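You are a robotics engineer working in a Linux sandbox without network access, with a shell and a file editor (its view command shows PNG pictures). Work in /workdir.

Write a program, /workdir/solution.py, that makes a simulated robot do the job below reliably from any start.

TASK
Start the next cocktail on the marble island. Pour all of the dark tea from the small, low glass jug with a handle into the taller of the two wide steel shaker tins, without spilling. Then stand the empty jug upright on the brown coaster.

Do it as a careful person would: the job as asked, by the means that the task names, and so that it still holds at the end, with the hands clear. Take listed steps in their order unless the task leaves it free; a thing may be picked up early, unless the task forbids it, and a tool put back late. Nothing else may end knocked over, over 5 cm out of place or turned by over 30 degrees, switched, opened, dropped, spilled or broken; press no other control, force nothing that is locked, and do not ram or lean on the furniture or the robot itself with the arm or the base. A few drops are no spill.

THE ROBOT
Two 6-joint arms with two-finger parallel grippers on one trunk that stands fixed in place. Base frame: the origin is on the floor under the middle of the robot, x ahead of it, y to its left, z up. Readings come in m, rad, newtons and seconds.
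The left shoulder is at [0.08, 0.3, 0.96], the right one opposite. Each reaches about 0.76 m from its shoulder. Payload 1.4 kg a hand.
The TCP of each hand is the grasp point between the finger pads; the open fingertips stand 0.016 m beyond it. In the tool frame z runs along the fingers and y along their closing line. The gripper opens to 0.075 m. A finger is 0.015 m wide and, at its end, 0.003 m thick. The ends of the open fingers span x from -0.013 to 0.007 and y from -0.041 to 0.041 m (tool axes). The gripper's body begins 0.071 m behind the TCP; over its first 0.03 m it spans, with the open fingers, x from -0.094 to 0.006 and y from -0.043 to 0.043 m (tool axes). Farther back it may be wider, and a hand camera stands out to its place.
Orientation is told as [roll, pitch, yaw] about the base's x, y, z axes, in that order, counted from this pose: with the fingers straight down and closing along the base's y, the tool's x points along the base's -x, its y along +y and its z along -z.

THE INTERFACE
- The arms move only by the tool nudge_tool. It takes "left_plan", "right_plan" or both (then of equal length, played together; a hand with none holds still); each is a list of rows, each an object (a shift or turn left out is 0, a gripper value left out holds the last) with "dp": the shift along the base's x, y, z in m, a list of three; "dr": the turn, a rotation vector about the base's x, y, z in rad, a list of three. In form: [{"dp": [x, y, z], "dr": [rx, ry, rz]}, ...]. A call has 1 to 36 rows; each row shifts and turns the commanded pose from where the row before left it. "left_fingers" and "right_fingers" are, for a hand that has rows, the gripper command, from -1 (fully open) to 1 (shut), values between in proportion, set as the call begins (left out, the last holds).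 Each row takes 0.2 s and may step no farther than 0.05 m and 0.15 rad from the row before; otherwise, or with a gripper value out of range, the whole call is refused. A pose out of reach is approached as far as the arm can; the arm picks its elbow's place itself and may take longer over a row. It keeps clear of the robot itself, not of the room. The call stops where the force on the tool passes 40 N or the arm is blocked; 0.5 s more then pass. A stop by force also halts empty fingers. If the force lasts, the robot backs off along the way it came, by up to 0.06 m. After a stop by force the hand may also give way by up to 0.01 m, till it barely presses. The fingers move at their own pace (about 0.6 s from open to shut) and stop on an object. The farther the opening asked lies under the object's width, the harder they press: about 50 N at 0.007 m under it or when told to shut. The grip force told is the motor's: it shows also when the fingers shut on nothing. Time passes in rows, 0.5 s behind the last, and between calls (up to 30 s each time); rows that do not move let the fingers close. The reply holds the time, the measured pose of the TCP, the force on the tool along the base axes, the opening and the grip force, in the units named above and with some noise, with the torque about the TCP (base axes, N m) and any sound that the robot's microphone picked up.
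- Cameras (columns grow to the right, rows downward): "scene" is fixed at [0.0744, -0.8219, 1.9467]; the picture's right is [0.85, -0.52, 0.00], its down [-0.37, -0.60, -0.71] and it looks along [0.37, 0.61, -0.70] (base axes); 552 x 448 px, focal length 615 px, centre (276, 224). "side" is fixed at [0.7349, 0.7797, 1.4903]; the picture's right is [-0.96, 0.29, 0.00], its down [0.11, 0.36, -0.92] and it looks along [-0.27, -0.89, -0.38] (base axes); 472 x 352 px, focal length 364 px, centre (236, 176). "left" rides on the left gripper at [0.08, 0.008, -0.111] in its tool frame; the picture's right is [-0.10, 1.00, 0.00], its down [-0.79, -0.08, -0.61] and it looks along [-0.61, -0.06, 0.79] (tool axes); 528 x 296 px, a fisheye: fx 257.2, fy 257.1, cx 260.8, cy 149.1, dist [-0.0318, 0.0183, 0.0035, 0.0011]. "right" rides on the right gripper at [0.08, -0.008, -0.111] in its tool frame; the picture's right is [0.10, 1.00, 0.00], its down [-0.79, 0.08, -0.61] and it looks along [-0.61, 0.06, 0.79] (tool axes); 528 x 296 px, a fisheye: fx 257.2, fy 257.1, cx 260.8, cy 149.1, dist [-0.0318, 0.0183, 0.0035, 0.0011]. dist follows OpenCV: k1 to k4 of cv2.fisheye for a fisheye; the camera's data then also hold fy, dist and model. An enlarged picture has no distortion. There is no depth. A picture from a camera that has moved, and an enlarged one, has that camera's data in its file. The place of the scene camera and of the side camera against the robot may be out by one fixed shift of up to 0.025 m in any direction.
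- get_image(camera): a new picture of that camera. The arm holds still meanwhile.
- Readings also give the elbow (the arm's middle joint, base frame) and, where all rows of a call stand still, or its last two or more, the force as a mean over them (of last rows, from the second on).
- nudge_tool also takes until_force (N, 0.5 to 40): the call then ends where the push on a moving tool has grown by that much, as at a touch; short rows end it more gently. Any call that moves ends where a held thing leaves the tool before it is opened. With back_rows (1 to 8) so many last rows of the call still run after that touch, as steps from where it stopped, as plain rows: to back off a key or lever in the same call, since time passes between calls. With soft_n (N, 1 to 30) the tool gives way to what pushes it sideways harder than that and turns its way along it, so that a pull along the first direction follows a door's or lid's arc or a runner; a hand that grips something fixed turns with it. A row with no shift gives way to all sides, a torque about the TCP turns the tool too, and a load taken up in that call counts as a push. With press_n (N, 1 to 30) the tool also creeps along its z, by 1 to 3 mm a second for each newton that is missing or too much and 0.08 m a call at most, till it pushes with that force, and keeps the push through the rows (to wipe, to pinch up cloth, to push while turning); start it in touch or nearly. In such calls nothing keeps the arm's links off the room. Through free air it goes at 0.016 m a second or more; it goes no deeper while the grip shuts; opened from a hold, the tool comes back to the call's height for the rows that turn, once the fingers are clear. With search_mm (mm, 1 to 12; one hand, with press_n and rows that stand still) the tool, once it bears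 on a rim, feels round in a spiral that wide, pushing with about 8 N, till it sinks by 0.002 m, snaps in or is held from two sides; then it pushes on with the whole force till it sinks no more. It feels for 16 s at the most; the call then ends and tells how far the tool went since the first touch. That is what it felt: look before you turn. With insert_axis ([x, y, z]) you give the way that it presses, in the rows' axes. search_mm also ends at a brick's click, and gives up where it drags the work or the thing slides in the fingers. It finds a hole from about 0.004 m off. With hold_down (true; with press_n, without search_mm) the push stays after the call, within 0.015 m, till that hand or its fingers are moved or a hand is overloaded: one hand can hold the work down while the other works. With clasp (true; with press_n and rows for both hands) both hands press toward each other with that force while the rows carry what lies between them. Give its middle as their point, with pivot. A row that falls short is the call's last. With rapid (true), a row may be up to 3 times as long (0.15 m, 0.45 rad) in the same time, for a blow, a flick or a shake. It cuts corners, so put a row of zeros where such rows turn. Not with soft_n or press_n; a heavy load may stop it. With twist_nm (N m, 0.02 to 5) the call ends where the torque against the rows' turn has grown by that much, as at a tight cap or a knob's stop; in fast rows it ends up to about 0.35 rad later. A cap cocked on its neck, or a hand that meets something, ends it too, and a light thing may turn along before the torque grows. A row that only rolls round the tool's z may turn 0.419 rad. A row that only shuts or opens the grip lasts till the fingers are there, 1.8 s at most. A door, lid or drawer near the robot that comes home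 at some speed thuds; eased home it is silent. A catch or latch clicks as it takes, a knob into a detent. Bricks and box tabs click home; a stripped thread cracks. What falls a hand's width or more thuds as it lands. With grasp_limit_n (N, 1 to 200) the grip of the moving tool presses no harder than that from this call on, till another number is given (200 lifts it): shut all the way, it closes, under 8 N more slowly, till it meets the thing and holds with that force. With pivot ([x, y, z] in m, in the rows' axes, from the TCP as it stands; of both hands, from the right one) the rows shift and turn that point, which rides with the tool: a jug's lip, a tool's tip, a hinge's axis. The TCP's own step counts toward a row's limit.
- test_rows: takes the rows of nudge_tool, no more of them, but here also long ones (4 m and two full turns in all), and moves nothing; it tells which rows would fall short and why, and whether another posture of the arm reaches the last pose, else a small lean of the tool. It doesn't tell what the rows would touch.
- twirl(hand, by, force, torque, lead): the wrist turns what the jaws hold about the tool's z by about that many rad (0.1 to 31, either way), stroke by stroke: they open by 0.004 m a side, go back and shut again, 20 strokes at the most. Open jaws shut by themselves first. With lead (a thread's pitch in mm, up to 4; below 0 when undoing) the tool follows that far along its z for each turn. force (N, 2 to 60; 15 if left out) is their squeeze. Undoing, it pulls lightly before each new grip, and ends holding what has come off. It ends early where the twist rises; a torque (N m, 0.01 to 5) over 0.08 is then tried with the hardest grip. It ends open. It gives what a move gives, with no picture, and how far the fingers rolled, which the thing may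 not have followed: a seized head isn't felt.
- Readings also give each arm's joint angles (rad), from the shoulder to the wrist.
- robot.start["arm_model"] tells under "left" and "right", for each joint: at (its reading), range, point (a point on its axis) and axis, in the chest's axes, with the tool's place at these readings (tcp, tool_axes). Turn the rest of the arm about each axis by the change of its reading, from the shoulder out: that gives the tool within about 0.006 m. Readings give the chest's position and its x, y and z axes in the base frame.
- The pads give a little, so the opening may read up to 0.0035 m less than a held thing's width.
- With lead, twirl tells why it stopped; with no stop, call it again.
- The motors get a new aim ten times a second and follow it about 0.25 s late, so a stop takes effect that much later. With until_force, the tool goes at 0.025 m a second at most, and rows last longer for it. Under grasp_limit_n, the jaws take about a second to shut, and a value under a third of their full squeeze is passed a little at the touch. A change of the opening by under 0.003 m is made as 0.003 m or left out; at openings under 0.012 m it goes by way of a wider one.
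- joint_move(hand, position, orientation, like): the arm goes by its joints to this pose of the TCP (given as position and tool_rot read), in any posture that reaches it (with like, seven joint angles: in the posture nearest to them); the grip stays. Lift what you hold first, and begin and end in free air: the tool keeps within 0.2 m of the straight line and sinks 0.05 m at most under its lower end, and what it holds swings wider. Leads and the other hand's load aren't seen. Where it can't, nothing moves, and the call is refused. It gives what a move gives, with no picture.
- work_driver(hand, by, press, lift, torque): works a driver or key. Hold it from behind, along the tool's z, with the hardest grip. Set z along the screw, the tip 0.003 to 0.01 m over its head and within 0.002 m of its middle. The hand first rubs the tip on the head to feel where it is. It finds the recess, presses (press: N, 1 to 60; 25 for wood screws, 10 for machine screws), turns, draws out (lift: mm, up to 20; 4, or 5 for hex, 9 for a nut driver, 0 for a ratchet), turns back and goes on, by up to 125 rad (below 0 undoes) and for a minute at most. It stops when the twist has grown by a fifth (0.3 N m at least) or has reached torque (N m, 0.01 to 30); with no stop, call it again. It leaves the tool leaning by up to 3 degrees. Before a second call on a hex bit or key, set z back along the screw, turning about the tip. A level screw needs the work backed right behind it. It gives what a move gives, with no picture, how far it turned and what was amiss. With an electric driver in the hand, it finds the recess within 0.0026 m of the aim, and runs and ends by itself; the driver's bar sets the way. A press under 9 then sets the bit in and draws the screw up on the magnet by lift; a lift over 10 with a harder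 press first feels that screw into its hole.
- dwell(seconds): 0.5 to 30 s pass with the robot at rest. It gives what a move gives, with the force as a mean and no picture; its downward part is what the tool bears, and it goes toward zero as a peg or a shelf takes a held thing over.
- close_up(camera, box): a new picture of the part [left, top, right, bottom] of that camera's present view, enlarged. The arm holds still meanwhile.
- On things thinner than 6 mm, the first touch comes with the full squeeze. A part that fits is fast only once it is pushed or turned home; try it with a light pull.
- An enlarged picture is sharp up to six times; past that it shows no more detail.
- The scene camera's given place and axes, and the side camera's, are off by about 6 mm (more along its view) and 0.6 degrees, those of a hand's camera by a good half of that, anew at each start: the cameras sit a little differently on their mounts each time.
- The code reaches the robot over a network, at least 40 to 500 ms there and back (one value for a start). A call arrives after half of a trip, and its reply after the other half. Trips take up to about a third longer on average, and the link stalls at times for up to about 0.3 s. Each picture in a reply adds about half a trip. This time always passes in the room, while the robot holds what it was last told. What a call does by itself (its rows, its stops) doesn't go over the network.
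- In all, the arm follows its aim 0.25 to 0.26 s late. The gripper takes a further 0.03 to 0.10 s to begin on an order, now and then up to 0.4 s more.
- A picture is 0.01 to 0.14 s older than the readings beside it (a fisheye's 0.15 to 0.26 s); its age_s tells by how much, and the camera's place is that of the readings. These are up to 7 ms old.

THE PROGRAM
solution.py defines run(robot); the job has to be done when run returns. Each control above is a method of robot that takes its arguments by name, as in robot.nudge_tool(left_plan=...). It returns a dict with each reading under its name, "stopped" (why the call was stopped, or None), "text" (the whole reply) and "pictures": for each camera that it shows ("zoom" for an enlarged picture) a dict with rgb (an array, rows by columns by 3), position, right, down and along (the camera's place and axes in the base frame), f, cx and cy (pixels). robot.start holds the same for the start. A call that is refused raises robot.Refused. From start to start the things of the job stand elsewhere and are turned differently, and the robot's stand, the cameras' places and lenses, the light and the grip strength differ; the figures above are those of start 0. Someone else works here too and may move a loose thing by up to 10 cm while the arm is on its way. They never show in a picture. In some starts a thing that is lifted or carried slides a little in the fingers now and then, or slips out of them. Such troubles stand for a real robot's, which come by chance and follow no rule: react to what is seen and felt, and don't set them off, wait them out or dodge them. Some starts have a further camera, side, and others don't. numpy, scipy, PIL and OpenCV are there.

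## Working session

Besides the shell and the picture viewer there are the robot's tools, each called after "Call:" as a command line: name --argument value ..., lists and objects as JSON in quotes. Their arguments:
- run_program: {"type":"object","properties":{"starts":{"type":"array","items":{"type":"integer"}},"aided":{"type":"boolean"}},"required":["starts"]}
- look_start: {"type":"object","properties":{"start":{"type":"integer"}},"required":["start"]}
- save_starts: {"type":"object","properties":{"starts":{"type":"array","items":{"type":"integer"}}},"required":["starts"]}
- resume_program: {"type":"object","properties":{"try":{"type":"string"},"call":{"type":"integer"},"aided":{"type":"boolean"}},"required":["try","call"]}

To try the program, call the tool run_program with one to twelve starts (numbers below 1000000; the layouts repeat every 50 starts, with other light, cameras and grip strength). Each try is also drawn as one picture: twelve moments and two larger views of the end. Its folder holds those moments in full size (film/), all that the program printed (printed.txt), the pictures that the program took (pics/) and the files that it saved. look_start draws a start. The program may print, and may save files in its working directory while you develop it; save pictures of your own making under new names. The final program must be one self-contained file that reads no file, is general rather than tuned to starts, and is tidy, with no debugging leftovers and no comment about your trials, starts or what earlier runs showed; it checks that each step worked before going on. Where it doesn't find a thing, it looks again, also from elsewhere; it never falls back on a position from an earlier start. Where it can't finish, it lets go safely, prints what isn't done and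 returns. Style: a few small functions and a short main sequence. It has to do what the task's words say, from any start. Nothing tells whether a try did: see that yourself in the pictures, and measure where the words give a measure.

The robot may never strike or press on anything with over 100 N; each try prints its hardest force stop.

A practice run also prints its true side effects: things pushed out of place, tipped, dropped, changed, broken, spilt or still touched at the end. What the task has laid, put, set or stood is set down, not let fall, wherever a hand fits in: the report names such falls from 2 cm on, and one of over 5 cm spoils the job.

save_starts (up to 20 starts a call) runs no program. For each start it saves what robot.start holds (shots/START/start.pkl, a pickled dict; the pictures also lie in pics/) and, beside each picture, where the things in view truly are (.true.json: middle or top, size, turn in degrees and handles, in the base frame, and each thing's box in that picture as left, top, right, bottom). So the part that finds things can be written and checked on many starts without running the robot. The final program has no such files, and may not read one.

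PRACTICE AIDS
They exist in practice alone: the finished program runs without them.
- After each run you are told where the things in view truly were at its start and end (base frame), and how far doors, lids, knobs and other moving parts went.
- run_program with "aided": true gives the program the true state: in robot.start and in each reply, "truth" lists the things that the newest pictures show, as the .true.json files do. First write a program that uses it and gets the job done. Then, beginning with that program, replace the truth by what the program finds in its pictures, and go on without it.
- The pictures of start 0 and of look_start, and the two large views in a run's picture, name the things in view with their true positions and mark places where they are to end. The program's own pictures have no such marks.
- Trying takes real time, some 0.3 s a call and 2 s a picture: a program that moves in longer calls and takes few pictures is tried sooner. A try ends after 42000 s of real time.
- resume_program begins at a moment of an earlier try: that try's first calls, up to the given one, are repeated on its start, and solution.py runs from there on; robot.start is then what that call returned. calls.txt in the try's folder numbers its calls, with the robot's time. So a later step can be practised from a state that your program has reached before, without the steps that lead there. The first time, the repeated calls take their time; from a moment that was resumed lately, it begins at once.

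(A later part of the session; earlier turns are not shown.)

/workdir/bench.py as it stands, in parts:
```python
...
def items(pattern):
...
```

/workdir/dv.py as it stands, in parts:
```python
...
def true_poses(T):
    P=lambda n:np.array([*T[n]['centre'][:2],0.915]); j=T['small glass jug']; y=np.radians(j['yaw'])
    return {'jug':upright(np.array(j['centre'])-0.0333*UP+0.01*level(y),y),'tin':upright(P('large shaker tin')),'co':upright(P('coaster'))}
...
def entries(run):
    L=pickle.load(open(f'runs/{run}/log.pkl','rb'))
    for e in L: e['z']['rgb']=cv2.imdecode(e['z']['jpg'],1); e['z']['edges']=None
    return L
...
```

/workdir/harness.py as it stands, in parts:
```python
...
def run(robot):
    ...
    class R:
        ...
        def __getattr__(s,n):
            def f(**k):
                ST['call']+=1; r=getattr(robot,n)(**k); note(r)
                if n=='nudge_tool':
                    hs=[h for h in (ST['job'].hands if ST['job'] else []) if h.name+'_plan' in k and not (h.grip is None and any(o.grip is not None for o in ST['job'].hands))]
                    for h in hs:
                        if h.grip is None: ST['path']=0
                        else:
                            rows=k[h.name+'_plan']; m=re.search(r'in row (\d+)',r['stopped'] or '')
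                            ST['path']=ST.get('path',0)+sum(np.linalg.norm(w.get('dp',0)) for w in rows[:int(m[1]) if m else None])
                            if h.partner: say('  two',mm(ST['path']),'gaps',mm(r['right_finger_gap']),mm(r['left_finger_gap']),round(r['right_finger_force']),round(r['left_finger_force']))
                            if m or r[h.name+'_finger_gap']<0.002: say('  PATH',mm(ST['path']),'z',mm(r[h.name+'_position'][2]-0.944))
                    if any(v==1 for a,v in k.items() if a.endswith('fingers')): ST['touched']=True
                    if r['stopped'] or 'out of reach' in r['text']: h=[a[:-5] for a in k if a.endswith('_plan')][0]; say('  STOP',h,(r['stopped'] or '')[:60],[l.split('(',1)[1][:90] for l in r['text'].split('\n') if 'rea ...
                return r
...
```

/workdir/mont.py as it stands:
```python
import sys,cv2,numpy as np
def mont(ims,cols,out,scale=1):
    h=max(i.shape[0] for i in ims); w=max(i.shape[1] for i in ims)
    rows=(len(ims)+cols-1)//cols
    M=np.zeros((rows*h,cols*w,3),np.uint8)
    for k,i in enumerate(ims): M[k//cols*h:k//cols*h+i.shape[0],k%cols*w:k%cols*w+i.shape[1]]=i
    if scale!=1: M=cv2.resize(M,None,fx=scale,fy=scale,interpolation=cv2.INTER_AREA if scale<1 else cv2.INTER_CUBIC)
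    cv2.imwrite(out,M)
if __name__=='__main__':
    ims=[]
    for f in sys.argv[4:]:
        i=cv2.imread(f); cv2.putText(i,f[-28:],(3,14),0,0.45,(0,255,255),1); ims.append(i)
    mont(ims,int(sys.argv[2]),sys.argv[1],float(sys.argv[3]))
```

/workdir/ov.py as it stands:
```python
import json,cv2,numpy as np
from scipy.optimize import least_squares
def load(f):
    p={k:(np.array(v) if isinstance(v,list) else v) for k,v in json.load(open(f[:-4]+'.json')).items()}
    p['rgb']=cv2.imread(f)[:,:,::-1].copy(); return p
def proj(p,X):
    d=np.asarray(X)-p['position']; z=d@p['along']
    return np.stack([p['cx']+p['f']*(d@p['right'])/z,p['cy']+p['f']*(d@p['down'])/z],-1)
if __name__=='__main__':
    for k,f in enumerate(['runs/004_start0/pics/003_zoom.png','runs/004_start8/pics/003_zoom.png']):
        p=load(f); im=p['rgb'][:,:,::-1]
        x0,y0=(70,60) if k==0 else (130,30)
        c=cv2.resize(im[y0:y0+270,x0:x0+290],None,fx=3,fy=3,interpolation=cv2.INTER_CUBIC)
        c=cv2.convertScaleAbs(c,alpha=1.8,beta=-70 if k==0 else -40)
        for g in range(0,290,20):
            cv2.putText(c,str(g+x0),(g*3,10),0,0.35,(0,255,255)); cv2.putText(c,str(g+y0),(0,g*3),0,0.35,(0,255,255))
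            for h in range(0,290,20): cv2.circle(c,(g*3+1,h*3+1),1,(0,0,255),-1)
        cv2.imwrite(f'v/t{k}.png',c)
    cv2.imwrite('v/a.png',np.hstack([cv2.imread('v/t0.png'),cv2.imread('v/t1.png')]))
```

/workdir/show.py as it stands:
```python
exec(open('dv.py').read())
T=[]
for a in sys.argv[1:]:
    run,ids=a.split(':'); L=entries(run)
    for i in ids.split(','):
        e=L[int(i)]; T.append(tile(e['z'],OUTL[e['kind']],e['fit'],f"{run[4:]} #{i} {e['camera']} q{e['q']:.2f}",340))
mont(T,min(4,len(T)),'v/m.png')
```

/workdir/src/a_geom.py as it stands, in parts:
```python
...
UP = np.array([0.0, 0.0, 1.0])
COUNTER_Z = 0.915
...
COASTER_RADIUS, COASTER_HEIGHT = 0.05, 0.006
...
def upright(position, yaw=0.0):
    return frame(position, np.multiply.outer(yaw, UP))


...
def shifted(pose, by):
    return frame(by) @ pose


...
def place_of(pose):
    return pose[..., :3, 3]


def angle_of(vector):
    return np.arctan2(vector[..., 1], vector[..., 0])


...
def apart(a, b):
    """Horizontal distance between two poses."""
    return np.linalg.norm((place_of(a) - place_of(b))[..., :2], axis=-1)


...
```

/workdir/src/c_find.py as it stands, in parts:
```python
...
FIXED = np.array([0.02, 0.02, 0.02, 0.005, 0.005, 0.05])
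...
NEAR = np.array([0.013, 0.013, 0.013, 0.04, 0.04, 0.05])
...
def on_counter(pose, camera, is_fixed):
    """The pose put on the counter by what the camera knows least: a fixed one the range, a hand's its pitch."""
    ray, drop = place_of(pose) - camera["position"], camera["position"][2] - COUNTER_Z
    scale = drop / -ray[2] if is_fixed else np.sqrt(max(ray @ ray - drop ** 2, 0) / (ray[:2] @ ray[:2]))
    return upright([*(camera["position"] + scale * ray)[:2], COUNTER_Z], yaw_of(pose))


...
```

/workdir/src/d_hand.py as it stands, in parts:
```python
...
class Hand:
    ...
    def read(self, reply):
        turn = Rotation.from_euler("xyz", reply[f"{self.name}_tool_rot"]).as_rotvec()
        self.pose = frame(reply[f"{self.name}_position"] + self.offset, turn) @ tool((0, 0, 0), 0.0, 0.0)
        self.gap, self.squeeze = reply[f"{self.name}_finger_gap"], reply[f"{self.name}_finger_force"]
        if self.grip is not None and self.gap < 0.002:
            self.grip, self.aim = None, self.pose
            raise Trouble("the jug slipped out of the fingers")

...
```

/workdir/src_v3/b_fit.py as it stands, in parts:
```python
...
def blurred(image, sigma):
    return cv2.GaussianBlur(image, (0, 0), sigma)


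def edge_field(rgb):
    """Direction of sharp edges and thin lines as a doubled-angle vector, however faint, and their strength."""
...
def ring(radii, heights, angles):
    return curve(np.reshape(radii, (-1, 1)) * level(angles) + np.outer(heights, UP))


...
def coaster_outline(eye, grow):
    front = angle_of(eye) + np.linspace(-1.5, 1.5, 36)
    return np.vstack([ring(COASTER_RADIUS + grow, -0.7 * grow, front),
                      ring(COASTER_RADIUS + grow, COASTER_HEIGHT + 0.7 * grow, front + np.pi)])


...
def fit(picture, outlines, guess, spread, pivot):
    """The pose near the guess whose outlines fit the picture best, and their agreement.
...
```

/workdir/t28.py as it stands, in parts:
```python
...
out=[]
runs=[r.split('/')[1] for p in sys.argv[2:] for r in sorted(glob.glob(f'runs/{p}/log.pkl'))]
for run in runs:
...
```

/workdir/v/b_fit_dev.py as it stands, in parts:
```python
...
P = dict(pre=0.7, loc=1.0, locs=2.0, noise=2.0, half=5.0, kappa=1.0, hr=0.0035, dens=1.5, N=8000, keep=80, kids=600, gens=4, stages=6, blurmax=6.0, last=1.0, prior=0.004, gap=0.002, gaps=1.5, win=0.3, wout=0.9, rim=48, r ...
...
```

Call:
run_program --starts '[20,22,23,26,27,4]' --aided true

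```text
start 20: the program ran to its end; ended at 467 s after 275 calls; force stops 0; side effects: none; picture: runs/038_start20/film.png
truly, at the start (base frame, m): small glass jug middle [0.589, 0.122, 0.948], turned 178.0 degrees; large shaker tin middle [0.583, -0.138, 1.003], turned 165.0 degrees; coaster middle [0.513, 0.312, 0.918], turned 80.0 degrees; tall cocktail glass middle [0.65, -0.373, 0.994], turned 90.0 degrees; ice cube middle [0.635, -0.367, 1.054], turned 71.0 degrees; tall cocktail glass middle [0.646, -0.472, 0.994], turned 90.0 degrees; ice cube middle [0.665, -0.364, 1.055], turned -56.0 degrees; vodka bottle middle [0.68, 0.393, 1.067], turned 82.0 degrees; ice cube middle [0.636, -0.465, 1.055], turned 70.0 degrees; ice cube middle [0.661, -0.473, 1.057], turned -94.0 degrees; long bar spoon middle [0.807, 0.223, 0.921], turned -175.0 degrees; black napkin middle [0.778, 0.176, 0.917], its own corners [[0.871, 0.11, 0.916], [0.872, 0.116, 0.917], [0.864, 0.114, 0.918], [0.864, 0.116, 0.919]], 26% lying open; steel jigger middle [0.814, 0.272, 0.976], turned 90.0 degrees; lime wedge middle [0.808, -0.391, 0.95], turned -130.0 degrees; island barware drawer middle [0.748, 0.075, 0.763], slid to 0.0 (shut 0.0, open 0.4); wide glass lid middle [0.809, 0.166, 0.935], turned 90.0 degrees
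truly, at the end (base frame, m): small glass jug middle [0.505, 0.312, 0.954], turned 2.0 degrees; large shaker tin middle [0.583, -0.138, 1.003], turned 165.0 degrees; coaster middle [0.514, 0.312, 0.918], turned 80.0 degrees; ice cube middle [0.635, -0.367, 1.054], turned 71.0 degrees; tall cocktail glass middle [0.65, -0.373, 0.994], turned 90.0 degrees; ice cube middle [0.636, -0.465, 1.055], turned 70.0 degrees; ice cube middle [0.665, -0.364, 1.055], turned -56.0 degrees; tall cocktail glass middle [0.646, -0.472, 0.994], turned 90.0 degrees; vodka bottle middle [0.68, 0.393, 1.067], turned 82.0 degrees; ice cube middle [0.661, -0.473, 1.057], turned -94.0 degrees
truly, parts that move: island barware drawer slides from 0 (shut) to 400 (open) mm: 0 at the start, 0 to 0 on the way, 0 at the end
Trouble while standing the jug on the coaster: the jug is not seen on the middle of the coaster.

start 22: the program ran to its end; ended at 388 s after 219 calls; force stops 0; side effects: none; picture: runs/038_start22/film.png
truly, at the start (base frame, m): small glass jug middle [0.688, -0.046, 0.948], turned 90.0 degrees; large shaker tin middle [0.678, -0.184, 1.003], turned -102.0 degrees; coaster middle [0.603, 0.22, 0.918], turned 31.0 degrees; vodka bottle middle [0.73, 0.243, 1.067], turned 82.0 degrees; tall cocktail glass middle [0.7, -0.523, 0.994], turned 90.0 degrees; ice cube middle [0.685, -0.517, 1.054], turned 71.0 degrees; ice cube middle [0.715, -0.514, 1.055], turned -56.0 degrees
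truly, at the end (base frame, m): small glass jug middle [0.587, 0.228, 0.954], turned -9.0 degrees; large shaker tin middle [0.678, -0.184, 1.003], turned -102.0 degrees; coaster middle [0.603, 0.22, 0.918], turned 31.0 degrees
truly, parts that move: island barware drawer slides from 0 (shut) to 400 (open) mm: 0 at the start, 0 to 0 on the way, 0 at the end

start 23: the program ran to its end; ended at 336 s after 200 calls; force stops 0; side effects: none; picture: runs/038_start23/film.png
truly, at the start (base frame, m): small glass jug middle [0.63, 0.028, 0.948], turned 115.0 degrees; large shaker tin middle [0.668, -0.175, 1.003], turned 34.0 degrees; coaster middle [0.607, 0.301, 0.918], turned -2.0 degrees; tall cocktail glass middle [0.7, -0.423, 0.994], turned 90.0 degrees; ice cube middle [0.685, -0.417, 1.054], turned 71.0 degrees; vodka bottle middle [0.73, 0.343, 1.067], turned 82.0 degrees; ice cube middle [0.715, -0.414, 1.055], turned -56.0 degrees; tall cocktail glass middle [0.696, -0.522, 0.994], turned 90.0 degrees; long bar spoon middle [0.857, 0.173, 0.921], turned -175.0 degrees
truly, at the end (base frame, m): small glass jug middle [0.595, 0.3, 0.954], turned -1.0 degrees; large shaker tin middle [0.668, -0.175, 1.003], turned 34.0 degrees; coaster middle [0.607, 0.301, 0.918], turned -2.0 degrees
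truly, parts that move: island barware drawer slides from 0 (shut) to 400 (open) mm: 0 at the start, 0 to 0 on the way, 0 at the end
Trouble while pouring the tea into the tall tin: the jug stands badly for this grip.

start 26: the program ran to its end; ended at 247 s after 141 calls; force stops 0; side effects: none; picture: runs/038_start26/film.png
truly, at the start (base frame, m): small glass jug middle [0.614, 0.028, 0.948], turned -1.0 degrees; large shaker tin middle [0.585, -0.128, 1.003], turned 133.0 degrees; coaster middle [0.533, 0.152, 0.918], turned 92.0 degrees; vodka bottle middle [0.68, 0.293, 1.067], turned 82.0 degrees; tall cocktail glass middle [0.65, -0.473, 0.994], turned 90.0 degrees; ice cube middle [0.635, -0.467, 1.054], turned 71.0 degrees; ice cube middle [0.665, -0.464, 1.055], turned -56.0 degrees; tall cocktail glass middle [0.646, -0.572, 0.994], turned 90.0 degrees; ice cube middle [0.636, -0.565, 1.055], turned 70.0 degrees; ice cube middle [0.661, -0.573, 1.057], turned -94.0 degrees; long bar spoon middle [0.807, 0.123, 0.921], turned -175.0 degrees; wooden cork stopper middle [0.68, 0.293, 1.219], turned 82.0 degrees; steel jigger middle [0.814, 0.172, 0.976], turned 90.0 degrees; black napkin middle [0.778, 0.076, 0.917], its own corners [[0.871, 0.01, 0.916], [0.872, 0.016, 0.917], [0.864, 0.014, 0.918], [0.864, 0.016, 0.919]], 26% lying open
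truly, at the end (base frame, m): small glass jug middle [0.524, 0.148, 0.954], turned 44.0 degrees; large shaker tin middle [0.585, -0.128, 1.003], turned 133.0 degrees; coaster middle [0.533, 0.152, 0.918], turned 92.0 degrees; ice cube middle [0.635, -0.467, 1.054], turned 71.0 degrees; vodka bottle middle [0.68, 0.293, 1.067], turned 82.0 degrees; tall cocktail glass middle [0.65, -0.473, 0.994], turned 90.0 degrees; ice cube middle [0.665, -0.464, 1.055], turned -56.0 degrees
truly, parts that move: island barware drawer slides from 0 (shut) to 400 (open) mm: 0 at the start, 0 to 0 on the way, 0 at the end

start 27: the program ran to its end; ended at 515 s after 282 calls; force stops 0; side effects: none; picture: runs/038_start27/film.png
truly, at the start (base frame, m): small glass jug middle [0.608, 0.056, 0.948], turned 90.0 degrees; large shaker tin middle [0.605, -0.117, 1.003], turned -149.0 degrees; coaster middle [0.535, 0.242, 0.918], turned -76.0 degrees; tall cocktail glass middle [0.65, -0.423, 0.994], turned 90.0 degrees; vodka bottle middle [0.68, 0.343, 1.067], turned 82.0 degrees; tall cocktail glass middle [0.646, -0.522, 0.994], turned 90.0 degrees; long bar spoon middle [0.807, 0.173, 0.921], turned -175.0 degrees; black napkin middle [0.778, 0.126, 0.917], its own corners [[0.871, 0.06, 0.916], [0.872, 0.066, 0.917], [0.864, 0.064, 0.918], [0.864, 0.066, 0.919]], 26% lying open; steel jigger middle [0.814, 0.222, 0.976], turned 90.0 degrees; lime wedge middle [0.808, -0.441, 0.95], turned -130.0 degrees; wooden cork stopper middle [0.68, 0.343, 1.219], turned 82.0 degrees
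truly, at the end (base frame, m): small glass jug middle [0.531, 0.241, 0.954], turned -10.0 degrees; large shaker tin middle [0.605, -0.117, 1.003], turned -150.0 degrees; coaster middle [0.534, 0.249, 0.918], turned -76.0 degrees; tall cocktail glass middle [0.65, -0.423, 0.994], turned 90.0 degrees; vodka bottle middle [0.68, 0.343, 1.067], turned 82.0 degrees
truly, parts that move: island barware drawer slides from 0 (shut) to 400 (open) mm: 0 at the start, 0 to 0 on the way, 0 at the end
Trouble while pouring the tea into the tall tin: the jug slid in the fingers as it was lifted.
Trouble while standing the jug on the coaster: the right hand does not reach the coaster.
Trouble while standing the jug on the coaster: the jug stands badly for this grip.
Trouble while standing the jug on the coaster: the jug stands badly for this grip.

start 4: the program ran to its end; ended at 293 s after 188 calls; force stops 0; side effects: none; picture: runs/038_start4/film.png
truly, at the start (base frame, m): small glass jug middle [0.568, 0.073, 0.948], turned 94.0 degrees; large shaker tin middle [0.635, -0.063, 1.003], turned -163.0 degrees; coaster middle [0.573, 0.27, 0.918], turned -18.0 degrees; tall cocktail glass middle [0.65, -0.373, 0.994], turned 90.0 degrees; ice cube middle [0.635, -0.367, 1.054], turned 71.0 degrees; tall cocktail glass middle [0.646, -0.472, 0.994], turned 90.0 degrees; ice cube middle [0.665, -0.364, 1.055], turned -56.0 degrees; vodka bottle middle [0.68, 0.393, 1.067], turned 82.0 degrees; ice cube middle [0.636, -0.465, 1.055], turned 70.0 degrees; ice cube middle [0.661, -0.473, 1.057], turned -94.0 degrees; long bar spoon middle [0.807, 0.223, 0.921], turned -175.0 degrees; black napkin middle [0.778, 0.176, 0.917], its own corners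 [[0.871, 0.11, 0.916], [0.872, 0.116, 0.917], [0.864, 0.114, 0.918], [0.864, 0.116, 0.919]], 26% lying open; steel jigger middle [0.814, 0.272, 0.976], turned 90.0 degrees; lime wedge middle [0.808, -0.391, 0.95], turned -130.0 degrees; chamomile tea cup middle [0.607, -0.678, 0.943], turned 90.0 degrees; island barware drawer middle [0.748, 0.075, 0.763], slid to 0.0 (shut 0.0, open 0.4)
truly, at the end (base frame, m): small glass jug middle [0.555, 0.276, 0.954], turned -3.0 degrees; large shaker tin middle [0.635, -0.063, 1.003], turned -163.0 degrees; coaster middle [0.573, 0.27, 0.918], turned -18.0 degrees; ice cube middle [0.635, -0.367, 1.054], turned 71.0 degrees; tall cocktail glass middle [0.65, -0.373, 0.994], turned 90.0 degrees; ice cube middle [0.636, -0.465, 1.055], turned 70.0 degrees; ice cube middle [0.665, -0.364, 1.055], turned -56.0 degrees; tall cocktail glass middle [0.646, -0.472, 0.994], turned 90.0 degrees; vodka bottle middle [0.68, 0.393, 1.067], turned 82.0 degrees
truly, parts that move: island barware drawer slides from 0 (shut) to 400 (open) mm: 0 at the start, 0 to 0 on the way, 0 at the end
```

```bash
cd /workdir && python brief.py '038_*' | sed -E 's/\| s[0-9]+\[[^]]*\] //g; s/\| two [0-9]+ //g; s/\| g-?[0-9]+t-?\.[0-9]+ //g; s/Trouble while [a-z ]*://g' | cut -c1-2000
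```

```text
== 038_start20
take left W-45 48 off [0,30,-2] | miss [-6,5,5] 7 56 | slid -169.0 -> 80.0 wanted 71 [(-169,-169),(84,84),(81,81)] | take left W35 67 off [-1,13,3] | miss [-2,-1,-1] 7 56 | slid 94.0 -> 50.0 wanted 48 [(93,94),(46,50)] | take left W45 96 off [-3,15,0] | #24 left jug s13 q0.26  g[1,-9,3] t[11,12,4] y5 | miss [0,-5,4] 6 56 | slid 67.0 -> 58.0 wanted 53 [(63,67),(54,58)] | take right H 25 off [10,15,13] | #31 right jug s8 q0.16  g[3,-5,8] t[15,15,7] y0 | miss [1,1,-1] 6 56 | lifted [0.44,-0.02,1.161] 18 | #37 right tall tin s8 q0.19  g[-1,-6,7] t[0,5,7] yNone | #39 right tall tin s8 q0.21  g[0,-1,-2] t[2,10,-2] yNone | #41 right tall tin s8 q0.21  g[2,4,-7] t[4,15,-7] yNone | land | #47 scene coaster s20 q0.1 REJECT g[-11,2,-4] t[-2,19,-4] yNone | down [-1,-1,0] | put off by [2,2,18] | take left H 78 off [0,19,-4] | miss [2,-1,2] 6 56 | down [-8,-2,0] | put off by [0,1,13] | #62 left coaster s13 q0.2  g[-21,-16,10] t[-13,1,10] yNone | PRINT  the jug is not seen on the middle of the coaster. | land | take left H 80 off [-25,4,8] | #69 left jug s13 q0.2 REJECT g[-24,-24,17] t[-8,2,12] y-0 | miss [0,0,-2] 6 56 | down [-12,-1,0] | put off by [-1,0,2] | #78 left coaster s13 q0.15  g[-6,-2,6] t[1,15,6] yNone | final [1,0,6]
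== 038_start22
#4 left jug s25 q0.22  g[-25,10,-57] t[-4,21,-56] y-1 | take right W45 9 off [17,4,-7] | miss [-1,-4,5] 7 50 | slid 89.0 -> 57.0 wanted 60 [(93,89),(60,57)] | take left W35 33 off [16,-4,34] | #15 left jug s13 q0.24  g[15,2,3] t[38,12,3] y3 | #17 left jug s8 q0.24  g[0,1,12] t[23,11,12] y-1 | miss [-2,-2,1] 7 50 | slid 65.0 -> 39.0 wanted 37 [(63,65),(39,39)] | take left W45 34 off [-3,-7,17] | #25 left jug s8 q0.25  g[2,2,10] t[25,11,10] y4 | miss [0,-4,3] 7 50 | slid 48.0 -> 48.0 wanted 47 [(51,48)] | take right H 25 off [16,4,-4] | miss [2,-2,1] 7 50 | lifted [0.493,0.038,1.151] 16 | g4(#33 q0.16 [7,0,8] [0.0,4.0,-0.0])t.14 | g1(#36 q0.17 [7,0,8] [1.0,1.0,-0.0])t.13 | #37 right tall tin s8 q0.21  g[0,1,0] t[16,6,0] yNone | g0(#38 q0.16 [6,0,9] [1.0,0.0,0.0])t.11 | #39 right tall tin s8 q0.21  g[-4,5,1] t[13,10,1] yNone | g0(#40 q0.13 [7,0,8] [0.0,-0.0,-0.0])t.07 | g2(#42 q0.13 [8,2,9] [0.0,2.0,0.0])t-.01 | land | #45 scene coaster s20 q0.11 REJECT g[9,45,38] t[30,49,38] yNone | down [-9,-5,-1,1] | put off by [0,2,0] | take left H 74 off [-1,-5,20] | miss [4,-2,2] 6 50 | down [-14,-5,-2,0] | put off by [-1,0,-4] | final [-6,6,6]
== 038_start23
#6 right jug s25 q0.28  g[-15,-19,-46] t[-22,-11,-45] y1 | take right W55 33 off [7,13,27] | #9 right jug s8 q0.15  g[12,2,7] t[5,10,7] y5 | PRINT  the jug stands badly for this grip. | take left W135 49 off [-7,1,-9] | miss [0,-1,2] 6 58 | slid 115.0 -> 66.0 wanted 63 [(113,115),(62,66)] | take left W45 56 off [-5,3,-10] | miss [-2,-3,0] 6 58 | slid 59.0 -> 59.0 wanted 65 [(63,59)] | take right H 19 off [-26,2,13] | miss [0,1,-2] 7 58 | lifted [0.46,0.047,1.163] 16 | #33 right tall tin s8 q0.21  g[0,1,7] t[-4,5,7] yNone | land | down [-3,-2,1] | put off by [-2,3,16] | take left H 65 off [1,6,-10] | miss [0,1,1] 6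 58 | down [-9,-10,-4,-2,0] | put off by [0,1,-10] | final [-2,-1,6]
== 038_start26
#6 right jug s25 q0.17  g[3,10,36] t[2,19,36] y1 | take left H 50 off [-7,11,6] | miss [2,-2,1] 6 53 | slid -1.0 -> 20.0 wanted 21 [(0,-1),(21,20)] | take left W45 96 off [-12,5,4] | miss [-1,-2,1] 6 53 | slid 20.0 -> 20.0 wanted 23 [(22,20)] | take right H 41 off [2,-8,-22] | miss [5,-1,3] 5 53 | lifted [0.431,-0.042,1.158] 13 | #26 scene tall tin s20 q0.18  g[-16,11,0] t[-21,19,0] yNone | g7(#29 q0.17 [8,1,8] [-1.0,7.0,-1.0])t.22 | g6(#33 q0.16 [8,3,7] [-0.0,6.0,-1.0])t.09 | land | down [-14,-7,-2,0] | put off by [-2,-1,-8] | final [-2,3,6]
== 038_start27
take left W35 43 off [9,-2,-3] | miss [-4,-4,4] 6 50 | slid 93.0 -> 40.0 wanted 39 [(94,93),(37,40)] | take left W45 109 off [-4,1,-3] | miss [-1,-2,1] 6 50 | #18 left jug s13 q0.19  g[0,-1,2] t[5,4,1] y5 | slid 38.0 -> 38.0 wanted 45 [(43,38)] | take right H 38 off [1,-17,-15] | miss [3,-1,0] 6 50 | PATH 144 z 76 | STOP right stopped in row 17 (left hand): the held thing left the tool; [] [0.7,0.25,0.0,1.59,0.45,1.65, | g0(#22 q0.15 [2,-1,16] [-0.0,-0.0,-0.0])t.16 | PRINT  the jug slid in the fingers as it was lifted. | take left W45 105 off [2,1,-4] | miss [1,-1,0] 5 50 | slid 34.0 -> 34.0 wanted 40 [(36,34)] | take right H 56 off [6,-10,-14] | miss [2,-1,0] 6 50 | g9(#33 q0.14 [0,-2,8] [-2.0,9.0,-2.0])t.12 | lifted [0.442,-0.002,1.154] 20 | g11(#39 q0.16 [1,-1,8] [-1.0,11.0,-1.0])t.10 | g11(#41 q0.17 [0,-1,9] [-1.0,11.0,-1.0])t.10 | g12(#43 q0.16 [1,-1,8] [-0.0,12.0,-1.0])t.06 | land | PRINT  the right hand does not reach the coaster. | down [-9,-10,-5,-1,0] | put off by [1,-3,-14] | land | take left H 19 off [2,4,-5] | #58 left jug s8 q0.14  g[1,3,-1] t[4,7,-1] y8 | PRINT  the jug stands badly for this grip. | land | take left H 23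 off [-2,-4,-3] | #67 left jug s8 q0.14  g[0,3,-1] t[3,7,0] y8 | PRINT  the jug stands badly for this grip. | land | take left H 24 off [-2,-3,-3] | miss [1,-2,1] 6 50 | down [-4,-2,1] | put off by [12,-3,22] | #81 left coaster s13 q0.19  g[-2,3,5] t[-3,-6,5] yNone | final [7,-10,6]
== 038_start4
#0 scene tall tin s20 q0.12  g[10,6,-10] t[-149,147,-10] yNone | #6 scene jug s20 q0.07 REJECT g[-52,11,6] t[-38,9,6] y115 | #7 scene jug s50 q0.07 REJECT g[-56,5,12] t[-43,3,12] y109 | take left W35 39 off [17,-13,8] | #10 left jug s13 q0.25  g[3,6,6] t[18,-4,6] y5 | miss [-2,-3,2] 6 58 | slid 88.0 -> 37.0 wanted 36 [(89,88),(37,37)] | take left W45 93 off [16,-17,0] | miss [-1,-5,5] 6 58 | #21 left jug s13 q0.2  g[-1,-1,2] t[19,-2,1] y7 | slid 29.0 -> 29.0 wanted 41 [(36,29)] | take right H 59 off [3,-24,-11] | miss [3,2,-1] 7 58 | lifted [0.473,-0.007,1.157] 15 | land | #40 scene coaster s20 q0.13 REJECT g[27,44,-1] t[39,38,-1] yNone | #41 side coaster s20 q0.15 REJECT g[11,-11,2] t[24,-16,2] yNone | down [-10,-6,-1,0] | put off by [-2,4,-4] | take left H 79 off [14,-8,8] | miss [3,-1,2] 6 58 | down [-12,-2,0] | put off by [-3,1,0] | final [-8,5,6]
```

```bash
cd /workdir && for s in 20 22 23 27 4; do echo "== $s"; grep -B4 -A6 "put left" runs/038_start$s/text.txt | grep -E "#|put|down" | cut -c11-140; done
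```

```text
== 20
  #58 grip q0.15 [-3, 2, 3] rot [-0.0, 2.0, -0.0] gap 0.0061 true tilt 2 z 0.937 p 47 tea -0.02
  #59 left coaster s13 q0.21  -guess [20, 10, -6] -true [29, 27, -6] 
  #60 grip q0.16 [-4, 2, 3] rot [-0.0, -4.0, -0.0] gap 0.0058 true tilt 6 z 0.937 p 152 tea -0.01
put left [523, 329, 921] 3
  down [-8, -2, 0]
  put off by [0, 1, 13]
  #61 left jug s13 q0.22  -guess [1, 0, -1] -true [-7, 1, 12] yaw-1 tilt1
  #62 left coaster s13 q0.20  -guess [-21, -16, 10] -true [-13, 1, 10] 
  #74 grip q0.16 [-3, 2, 0] rot [0.0, 4.0, -0.0] gap 0.0065 true tilt 1 z 0.944 p 40 tea 0.06
  #75 left coaster s13 q0.20  -guess [4, 10, -11] -true [11, 27, -11] 
  #76 grip q0.16 [-3, 2, 0] rot [1.0, 4.0, -1.0] gap 0.0065 true tilt 2 z 0.957 p 174 tea -0.01
put left [524, 329, 921] 1
  down [-12, -1, 0]
  put off by [-1, 0, 2]
  #77 left jug s13 q0.18  -guess [6, -2, 4] -true [14, 14, 7] yaw-1 tilt1
  #78 left coaster s13 q0.15  -guess [-6, -2, 6] -true [1, 15, 6] 
== 22
  #57 grip q0.13 [-1, 0, 0] rot [-1.0, 0.0, 1.0] gap 0.0062 true tilt 1 z 0.941 p 56 tea -0.03
  #58 left coaster s13 q0.21  -guess [-10, -1, -2] -true [11, 2, -2] 
  #59 grip q0.13 [-3, 0, 1] rot [-1.0, 1.0, 1.0] gap 0.0062 true tilt 1 z 0.952 p 157 tea -0.05
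put left [626, 223, 921] -7
  down [-14, -5, -2, 0]
  put off by [-1, 0, -4]
  #60 left jug s13 q0.17  -guess [-1, 0, -8] -true [26, -4, -11] yaw1 tilt3
  #61 left coaster s13 q0.21  -guess [0, -6, -16] -true [21, -3, -16] 
== 23
  #53 grip q0.15 [2, -1, 2] rot [-1.0, 3.0, 1.0] gap 0.0062 true tilt 1 z 0.938 p 39 tea 0.01
  #54 left coaster s13 q0.22  -guess [0, 7, 4] -true [-8, 7, 4] 
  #55 grip q0.16 [3, -1, 3] rot [-0.0, 2.0, 1.0] gap 0.0062 true tilt 4 z 0.932 p 192 tea -0.01
put left [601, 301, 921] 0
  down [-9, -10, -4, -2, 0]
  put off by [0, 1, -10]
  #56 left jug s13 q0.19  -guess [6, 3, 5] -true [2, 6, -4] yaw1 tilt4
  #57 left coaster s13 q0.20  -guess [2, 7, -5] -true [-6, 7, -5] 
== 27
  #77 grip q0.16 [1, 0, 0] rot [0.0, 0.0, 0.0] gap 0.0062 true tilt 4 z 0.935 p 30 tea -0.01
  #78 left coaster s13 q0.23  -guess [-4, -1, -5] -true [-6, -2, -5] 
  #79 grip q0.19 [5, 0, 2] rot [-0.0, 3.0, 1.0] gap 0.0062 true tilt 4 z 0.925 p 135 tea 0.02
put left [535, 240, 921] -7
  down [-4, -2, 1]
  put off by [12, -3, 22]
  #80 left jug s13 q0.19  -guess [2, -1, -18] -true [8, -3, 4] yaw2 tilt3
  #81 left coaster s13 q0.19  -guess [-2, 3, 5] -true [-3, -6, 5] 
== 4
  #51 grip q0.13 [3, -1, 2] rot [-0.0, 2.0, 0.0] gap 0.0061 true tilt 1 z 0.94 p 49 tea 0.01
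  #52 left coaster s13 q0.22  -guess [-5, -2, -5] -true [9, -7, -5] 
  #53 grip q0.17 [4, -1, 2] rot [-0.0, 1.0, 0.0] gap 0.0061 true tilt 2 z 0.951 p 142 tea -0.00
put left [588, 265, 921] -3
  down [-12, -2, 0]
  put off by [-3, 1, 0]
  #54 left jug s13 q0.18  -guess [1, 0, -7] -true [21, -9, -6] yaw1 tilt2
  #55 left coaster s13 q0.24  -guess [-1, -5, -8] -true [12, -9, -8] 
```

```bash
cd /workdir && python show.py 038_start20:59,75 038_start22:58 038_start27:78
```

```text
(no output)
```

View /workdir/v/m.png

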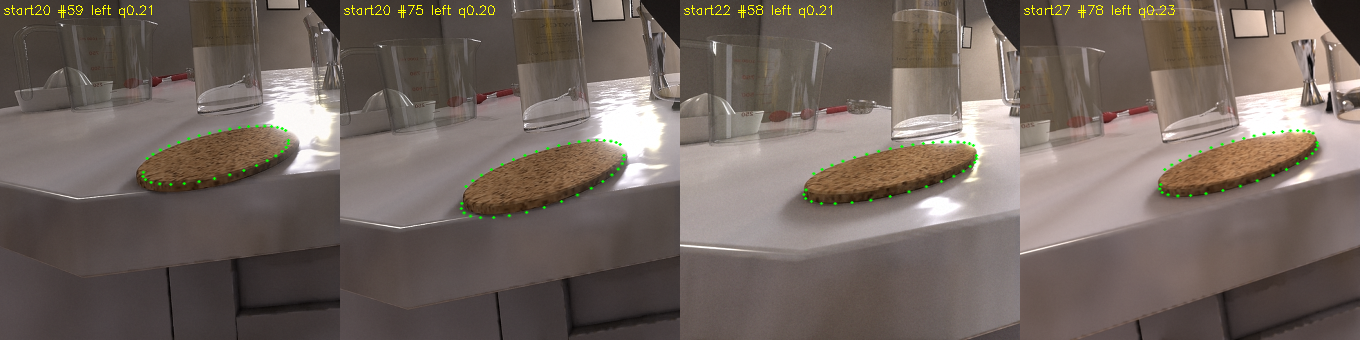

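```bash
cd /workdir && cat > t31.py <<'EOF'
exec(open('dv.py').read())
def out2(eye,grow):
    front = angle_of(eye) + np.linspace(-1.5, 1.5, 36)
    return np.vstack([coaster_outline(eye,grow),ring(COASTER_RADIUS + grow, COASTER_HEIGHT-0.7 * grow, front[4:-4:2])])
def chroma(rgb):
    rgb=blurred(rgb.astype(np.float32),1.0)+8
    c=np.clip(np.log(rgb[...,0]/rgb[...,2]),0,0.7)*200
    return edge_field(np.dstack([c,c,c]))
R=np.random.default_rng(1); out=[]
runs=[r.split('/')[1] for p in sys.argv[2:] for r in sorted(glob.glob(f'runs/{p}/log.pkl'))]
for run in runs:
    for i,e in enumerate(entries(run)[:100]):
        if e['kind']!='coaster' or e['camera'] not in('left','right') or not e['ok']: continue
        p=e['z']; E=edge_field(p['rgb']); C=chroma(p['rgb']); res={}
        G=[shifted(upright(place_of(e['fit'])),R.normal(size=3)*0.011) for _ in range(4)]
        for name,f,o in (('old',E,coaster_outline),('ring',E,out2),('chroma',C,coaster_outline),('mix',(C+E)/2,coaster_outline)):
            p['edges']=f; F=[fit(p,[o],g,NEAR,0.006*UP) for g in G]
            res[name]=[(np.linalg.norm(place_of(a)-p['position']),q) for a,q in F]
        j=e['truth']['small glass jug']; under=np.linalg.norm(np.subtract(j['centre'],e['truth']['coaster']['centre'])[:2])<0.03
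        out.append(dict(run=run,i=i,cam=e['camera'],under=under,res=res))
pickle.dump(out,open(sys.argv[1],'wb'))
EOF
export OMP_NUM_THREADS=1; (time python t31.py /tmp/c1.pkl '038*' '036*' & python t31.py /tmp/c2.pkl '037_start1*' '037_start2[1456]' '034*'; wait) 2>&1 | tail -4
cat > t32.py <<'EOF'
import pickle,numpy as np
O=pickle.load(open('/tmp/c1.pkl','rb'))+pickle.load(open('/tmp/c2.pkl','rb'))
for o in sorted(O,key=lambda o:o['under']):
    A={k:np.array(v) for k,v in o['res'].items()}; ref=np.median(np.concatenate([a[:,0] for a in A.values()]))
    if max(abs(a[:,0]-ref).max() for a in A.values())>0.006:
        print(o['run'][:3],o['run'][9:],o['i'],o['cam'][0],'U' if o['under'] else '-',' '.join(f"{k}{((a[:,0]-ref)*1000).round().astype(int).tolist()}q{a[:,1].max():.2f}".replace(' ','') for k,a in A.items()))
for u in (0,1): print(u,sum(o['under']==u for o in O),{k:np.percentile([max(q for _,q in o['res'][k]) for o in O if o['under']==u],[0,50]).round(2).tolist() for k in O[0]['res']})
EOF
python t32.py
```

```text
real	1m46.051s
user	1m39.983s
sys	0m7.617s
038 20 59 l - old[18,18,18,19]q0.23 ring[-4,-4,-3,13]q0.21 chroma[1,1,1,-1]q0.26 mix[-1,-4,-4,-1]q0.21
038 20 75 l - old[-7,2,24,24]q0.22 ring[-7,-4,0,2]q0.19 chroma[-9,-4,0,0]q0.28 mix[-11,0,3,3]q0.23
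038 4 52 l - old[0,2,0,3]q0.22 ring[4,6,6,6]q0.22 chroma[-3,-1,-3,-1]q0.26 mix[0,-1,0,0]q0.22
036 5 55 l - old[12,-6,11,-6]q0.19 ring[-6,0,9,0]q0.17 chroma[19,-9,20,19]q0.26 mix[-8,-8,21,-8]q0.20
037 19 36 r - old[-1,3,4,5]q0.25 ring[2,3,3,4]q0.26 chroma[-6,-2,-1,0]q0.32 mix[-4,-2,-1,0]q0.27
037 24 47 r - old[2,3,2,1]q0.26 ring[2,1,1,2]q0.24 chroma[-7,-8,-9,-9]q0.36 mix[-2,-1,-2,-2]q0.28
037 26 45 r - old[1,15,-12,-16]q0.24 ring[-8,4,-9,-11]q0.24 chroma[0,0,1,-3]q0.32 mix[1,2,-1,2]q0.27
034 38 42 r - old[-5,-5,-5,9]q0.24 ring[-7,-5,-6,-5]q0.22 chroma[0,0,0,1]q0.34 mix[2,1,5,6]q0.27
038 20 78 l U old[-6,-2,-3,-7]q0.16 ring[3,3,2,3]q0.16 chroma[0,0,1,0]q0.24 mix[-1,1,0,-1]q0.18
038 26 42 r U old[1,1,3,1]q0.21 ring[4,-7,0,-1]q0.19 chroma[0,-4,-1,-5]q0.26 mix[3,-1,0,0]q0.23
036 13 58 l U old[3,-3,0,2]q0.23 ring[7,-2,3,4]q0.22 chroma[1,-4,-3,0]q0.24 mix[2,-1,-1,-1]q0.23
037 19 39 r U old[-10,4,3,5]q0.18 ring[4,5,4,5]q0.18 chroma[-1,-2,0,-1]q0.25 mix[-1,-1,-1,0]q0.20
037 26 48 r U old[-16,-18,-17,-16]q0.18 ring[-18,-18,-1,1]q0.17 chroma[3,4,3,4]q0.26 mix[6,-5,4,3]q0.21
034 11 51 r U old[1,1,0,0]q0.24 ring[5,6,0,1]q0.22 chroma[-4,-2,-1,-4]q0.29 mix[-1,0,-3,-2]q0.25
034 38 45 r U old[-7,-5,-6,-7]q0.18 ring[-5,0,-5,-6]q0.18 chroma[1,1,0,2]q0.26 mix[1,2,6,2]q0.21
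0 27 {'old': [0.19, 0.26], 'ring': [0.17, 0.25], 'chroma': [0.26, 0.34], 'mix': [0.2, 0.28]}
1 26 {'old': [0.16, 0.2], 'ring': [0.16, 0.2], 'chroma': [0.23, 0.26], 'mix': [0.18, 0.22]}
```

```bash
cd /workdir && cat > t33.py <<'EOF'
exec(open('dv.py').read())
def chroma(rgb):
    rgb=blurred(rgb.astype(np.float32),1.0)+8
    c=np.clip(np.log(rgb[...,0]/rgb[...,2]),0,0.7)*200
    return edge_field(np.dstack([c,c,c]))
out=[]
runs=[r.split('/')[1] for p in sys.argv[2:] for r in sorted(glob.glob(f'runs/{p}/log.pkl'))]
for run in runs:
    n=0
    for i,e in enumerate(entries(run)[:100]):
        if e['kind']!='coaster' or e['camera'] in('left','right'): continue
        T=true_poses(e['truth'])['co']; odd=e['q']<0.22 or apart(e['fit'],T)>0.05
        n+=1
        if n>1 and not odd: continue
        p=e['z']; p['edges']=chroma(p['rgb']); P,q=fit(p,[coaster_outline],e['guess'],e['spread'],0.006*UP)
        f=lambda P:((place_of(on_counter(P,p,True))-place_of(T))[:2]*1000).round().astype(int).tolist()+[round((P[2,3]-COUNTER_Z)*1000)]
        print(run[:3],run[9:],i,e['camera'][:2],f"q{e['q']:.2f}>{q:.2f}",str(f(e['fit'])).replace(' ',''),str(f(P)).replace(' ',''),flush=True)
EOF
export OMP_NUM_THREADS=1; (python t33.py x '038*' '036*' > /tmp/a.txt & python t33.py x '037_start1*' '037_start2[1456]' '034*' '032*' > /tmp/b.txt; wait); cat /tmp/a.txt /tmp/b.txt | paste - - | cut -c1-140
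```

```text
038 20 2 sc q0.31>0.49 [8,17,6] [9,16,23]	038 20 47 sc q0.10>0.10 [-4,13,-4] [8,10,21]
038 22 2 sc q0.25>0.47 [21,3,-7] [21,3,12]	038 22 45 sc q0.11>0.08 [53,96,38] [24,36,10]
038 22 46 si q0.22>0.42 [-4,22,11] [-3,21,24]	038 23 2 sc q0.25>0.50 [-7,0,6] [-7,1,19]
038 26 2 sc q0.37>0.50 [-6,12,6] [-6,12,20]	038 27 2 sc q0.32>0.54 [-2,-1,-7] [-2,-2,15]
038 4 3 sc q0.29>0.49 [13,-5,10] [13,-5,26]	038 4 40 sc q0.13>0.08 [39,37,-1] [32,44,15]
038 4 41 si q0.15>0.38 [20,-16,2] [18,-16,9]	036 13 5 sc q0.31>0.47 [28,26,3] [28,25,25]
036 13 44 sc q0.18>0.27 [30,27,-18] [30,27,4]	036 14 2 sc q0.31>0.48 [-7,21,4] [-6,21,27]
036 15 2 sc q0.25>0.48 [3,9,-11] [3,10,9]	036 16 2 sc q0.29>0.52 [-8,7,5] [-8,7,33]
036 17 2 sc q0.24>0.51 [-16,8,-12] [-15,8,15]	036 2 2 sc q0.37>0.50 [8,5,-6] [7,5,13]
036 3 2 sc q0.24>0.49 [-8,1,-6] [-8,1,16]	036 5 2 sc q0.26>0.51 [-21,36,4] [-21,36,34]
037 18 2 sc q0.30>0.50 [-15,-3,12] [-15,-3,42]	037 19 2 sc q0.27>0.45 [22,1,-6] [22,0,16]
037 19 34 sc q0.12>0.15 [70,-25,-2] [21,0,4]	037 19 35 si q0.20>0.43 [13,-8,-6] [14,-9,13]
037 21 2 sc q0.30>0.50 [-22,-20,-5] [-22,-20,25]	037 21 49 sc q0.20>0.33 [-23,-21,1] [-22,-21,32]
037 24 3 sc q0.32>0.51 [-9,6,8] [-10,6,27]	037 24 42 sc q0.09>0.16 [-10,4,2] [-10,6,32]
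037 24 45 sc q0.11>0.19 [-9,4,-9] [-8,4,5]	037 25 2 sc q0.33>0.49 [-11,-10,-3] [-12,-10,9]
037 25 40 sc q0.16>0.24 [-12,-10,-3] [-11,-11,7]	037 26 2 sc q0.37>0.51 [-6,12,4] [-6,12,20]
034 0 2 sc q0.27>0.47 [-12,14,-1] [-10,15,20]	034 0 34 sc q0.08>0.09 [56,25,26] [48,50,22]
034 11 2 sc q0.36>0.56 [21,7,-2] [21,7,23]	034 11 44 sc q0.10>0.10 [30,-1,3] [39,4,0]
034 11 45 si q0.19>0.43 [-4,11,9] [-2,11,16]	034 11 46 si q0.14>0.23 [-24,128,-12] [-19,130,-29]
034 11 47 si q0.15>0.23 [-25,128,-5] [-19,130,-18]	034 38 2 sc q0.28>0.51 [-12,16,-3] [-12,15,16]
034 38 40 sc q0.09>0.09 [43,62,13] [5,1,-4]	034 4 3 sc q0.29>0.49 [14,-5,12] [13,-5,28]
034 4 61 sc q0.10>0.16 [73,79,43] [11,-8,-8]	034 4 62 si q0.14>0.37 [17,-15,1] [18,-16,8]
034 7 2 sc q0.27>0.53 [12,-15,6] [13,-13,18]	032 1 2 sc q0.32>0.46 [16,10,8] [16,10,19]
032 1 25 sc q0.10>0.05 [6,-24,-11] [-5,82,31]	032 1 26 si q0.19>0.41 [13,-2,-1] [13,-3,15]
032 10 2 sc q0.26>0.48 [21,2,12] [20,4,29]	032 11 2 sc q0.36>0.56 [20,7,1] [21,7,26]
032 11 39 sc q0.16>0.25 [20,6,8] [22,8,6]	032 12 2 sc q0.30>0.46 [-4,0,-12] [-4,-1,4]
032 12 31 sc q0.08>0.04 [50,67,35] [25,-24,-1]	032 12 32 si q0.19>0.38 [7,10,5] [8,10,9]
032 12 33 si q0.08>0.10 [-123,-34,-10] [-115,-36,2]	032 12 34 si q0.07>0.12 [-123,21,2] [-117,-5,-18]
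032 4 3 sc q0.30>0.49 [13,-5,5] [13,-6,26]	032 6 2 sc q0.34>0.51 [4,-17,-1] [4,-17,18]
032 6 34 sc q0.15>0.21 [5,-18,0] [4,-17,14]	032 8 2 sc q0.30>0.50 [-1,2,-1] [-1,2,18]
032 9 2 sc q0.31>0.51 [-16,12,-14] [-16,11,14]	032 9 31 sc q0.14>0.33 [-15,-43,-42] [-16,11,8]
```

```bash
cd /workdir && cat > t34.py <<'EOF'
exec(open('dv.py').read())
def mk(kind):
    def f(rgb):
        rgb=blurred(rgb.astype(np.float32),1.0)+8; r,g,b=np.moveaxis(rgb,-1,0)
        c={'c7':lambda:np.clip(np.log(r/b),0,0.7)*200,'log':lambda:np.log(r/b)*200,'lin':lambda:1.5*(r-b),'rat':lambda:400*(r-b)/(r+b)}[kind]()
        return edge_field(np.dstack([c,c,c]))
    return f
R=np.random.default_rng(1); out=[]
runs=[r.split('/')[1] for p in sys.argv[2:] for r in sorted(glob.glob(f'runs/{p}/log.pkl'))]
for run in runs:
    n=0
    for i,e in enumerate(entries(run)[:100]):
        if e['kind']!='coaster' or not e['ok']: continue
        fixed=e['camera'] not in('left','right'); n+=fixed
        if fixed and n>1: continue
        p=e['z']; res={}
        G=[e['guess']] if fixed else [shifted(upright(place_of(e['fit'])),R.normal(size=3)*0.011) for _ in range(4)]
        for name in ('c7','log','lin','rat'):
            p['edges']=mk(name)(p['rgb']); F=[fit(p,[coaster_outline],g,FIXED if fixed else NEAR,0.006*UP) for g in G]
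            res[name]=[(np.linalg.norm(place_of(a)-p['position'])-np.linalg.norm(place_of(e['fit'])-p['position']),q) for a,q in F]
        j=e['truth']['small glass jug']; under=np.linalg.norm(np.subtract(j['centre'],e['truth']['coaster']['centre'])[:2])<0.03
        out.append(dict(run=run,i=i,cam=e['camera'],under=2 if fixed else int(under),res=res))
pickle.dump(out,open(sys.argv[1],'wb'))
EOF
export OMP_NUM_THREADS=1; (python t34.py /tmp/c1.pkl '038*' '036*' & python t34.py /tmp/c2.pkl '037_start1*' '037_start2[1456]' '034*'; wait) 2>&1 | tail -4
python - <<'EOF'
import pickle,numpy as np
O=pickle.load(open('/tmp/c1.pkl','rb'))+pickle.load(open('/tmp/c2.pkl','rb'))
for u in (0,1,2):
    for k in O[0]['res']:
        A=np.array([o['res'][k] for o in O if o['under']==u]); ref=np.array([np.median([v for kk in o['res'] for v,_ in o['res'][kk]]) for o in O if o['under']==u])
        d=A[...,0]-ref[:,None]
        print(u,k,'bias vs old',(1000*np.median(A[...,0])).round(1),'sd',(1000*(d-np.median(d)).std()).round(1),'n>8',(abs(d-np.median(d))>0.008).sum(),'q',np.percentile(A[...,1],[0,5,50]).round(2))
EOF
```

```text
0 c7 bias vs old -2.1 sd 3.1 n>8 1 q [0.21 0.26 0.33]
0 log bias vs old -2.4 sd 3.0 n>8 2 q [0.21 0.25 0.33]
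0 lin bias vs old -2.1 sd 1.9 n>8 1 q [0.22 0.23 0.33]
0 rat bias vs old -2.4 sd 3.0 n>8 1 q [0.21 0.25 0.33]
1 c7 bias vs old -0.7 sd 1.3 n>8 0 q [0.23 0.24 0.26]
1 log bias vs old -1.1 sd 1.2 n>8 0 q [0.23 0.23 0.25]
1 lin bias vs old -1.4 sd 2.0 n>8 1 q [0.2  0.2  0.24]
1 rat bias vs old -1.0 sd 1.4 n>8 0 q [0.22 0.23 0.25]
2 c7 bias vs old -29.2 sd 2.6 n>8 1 q [0.45 0.47 0.5 ]
2 log bias vs old -31.4 sd 2.6 n>8 2 q [0.44 0.46 0.5 ]
2 lin bias vs old -31.8 sd 2.4 n>8 1 q [0.4  0.43 0.5 ]
2 rat bias vs old -31.2 sd 1.0 n>8 0 q [0.43 0.46 0.5 ]
```

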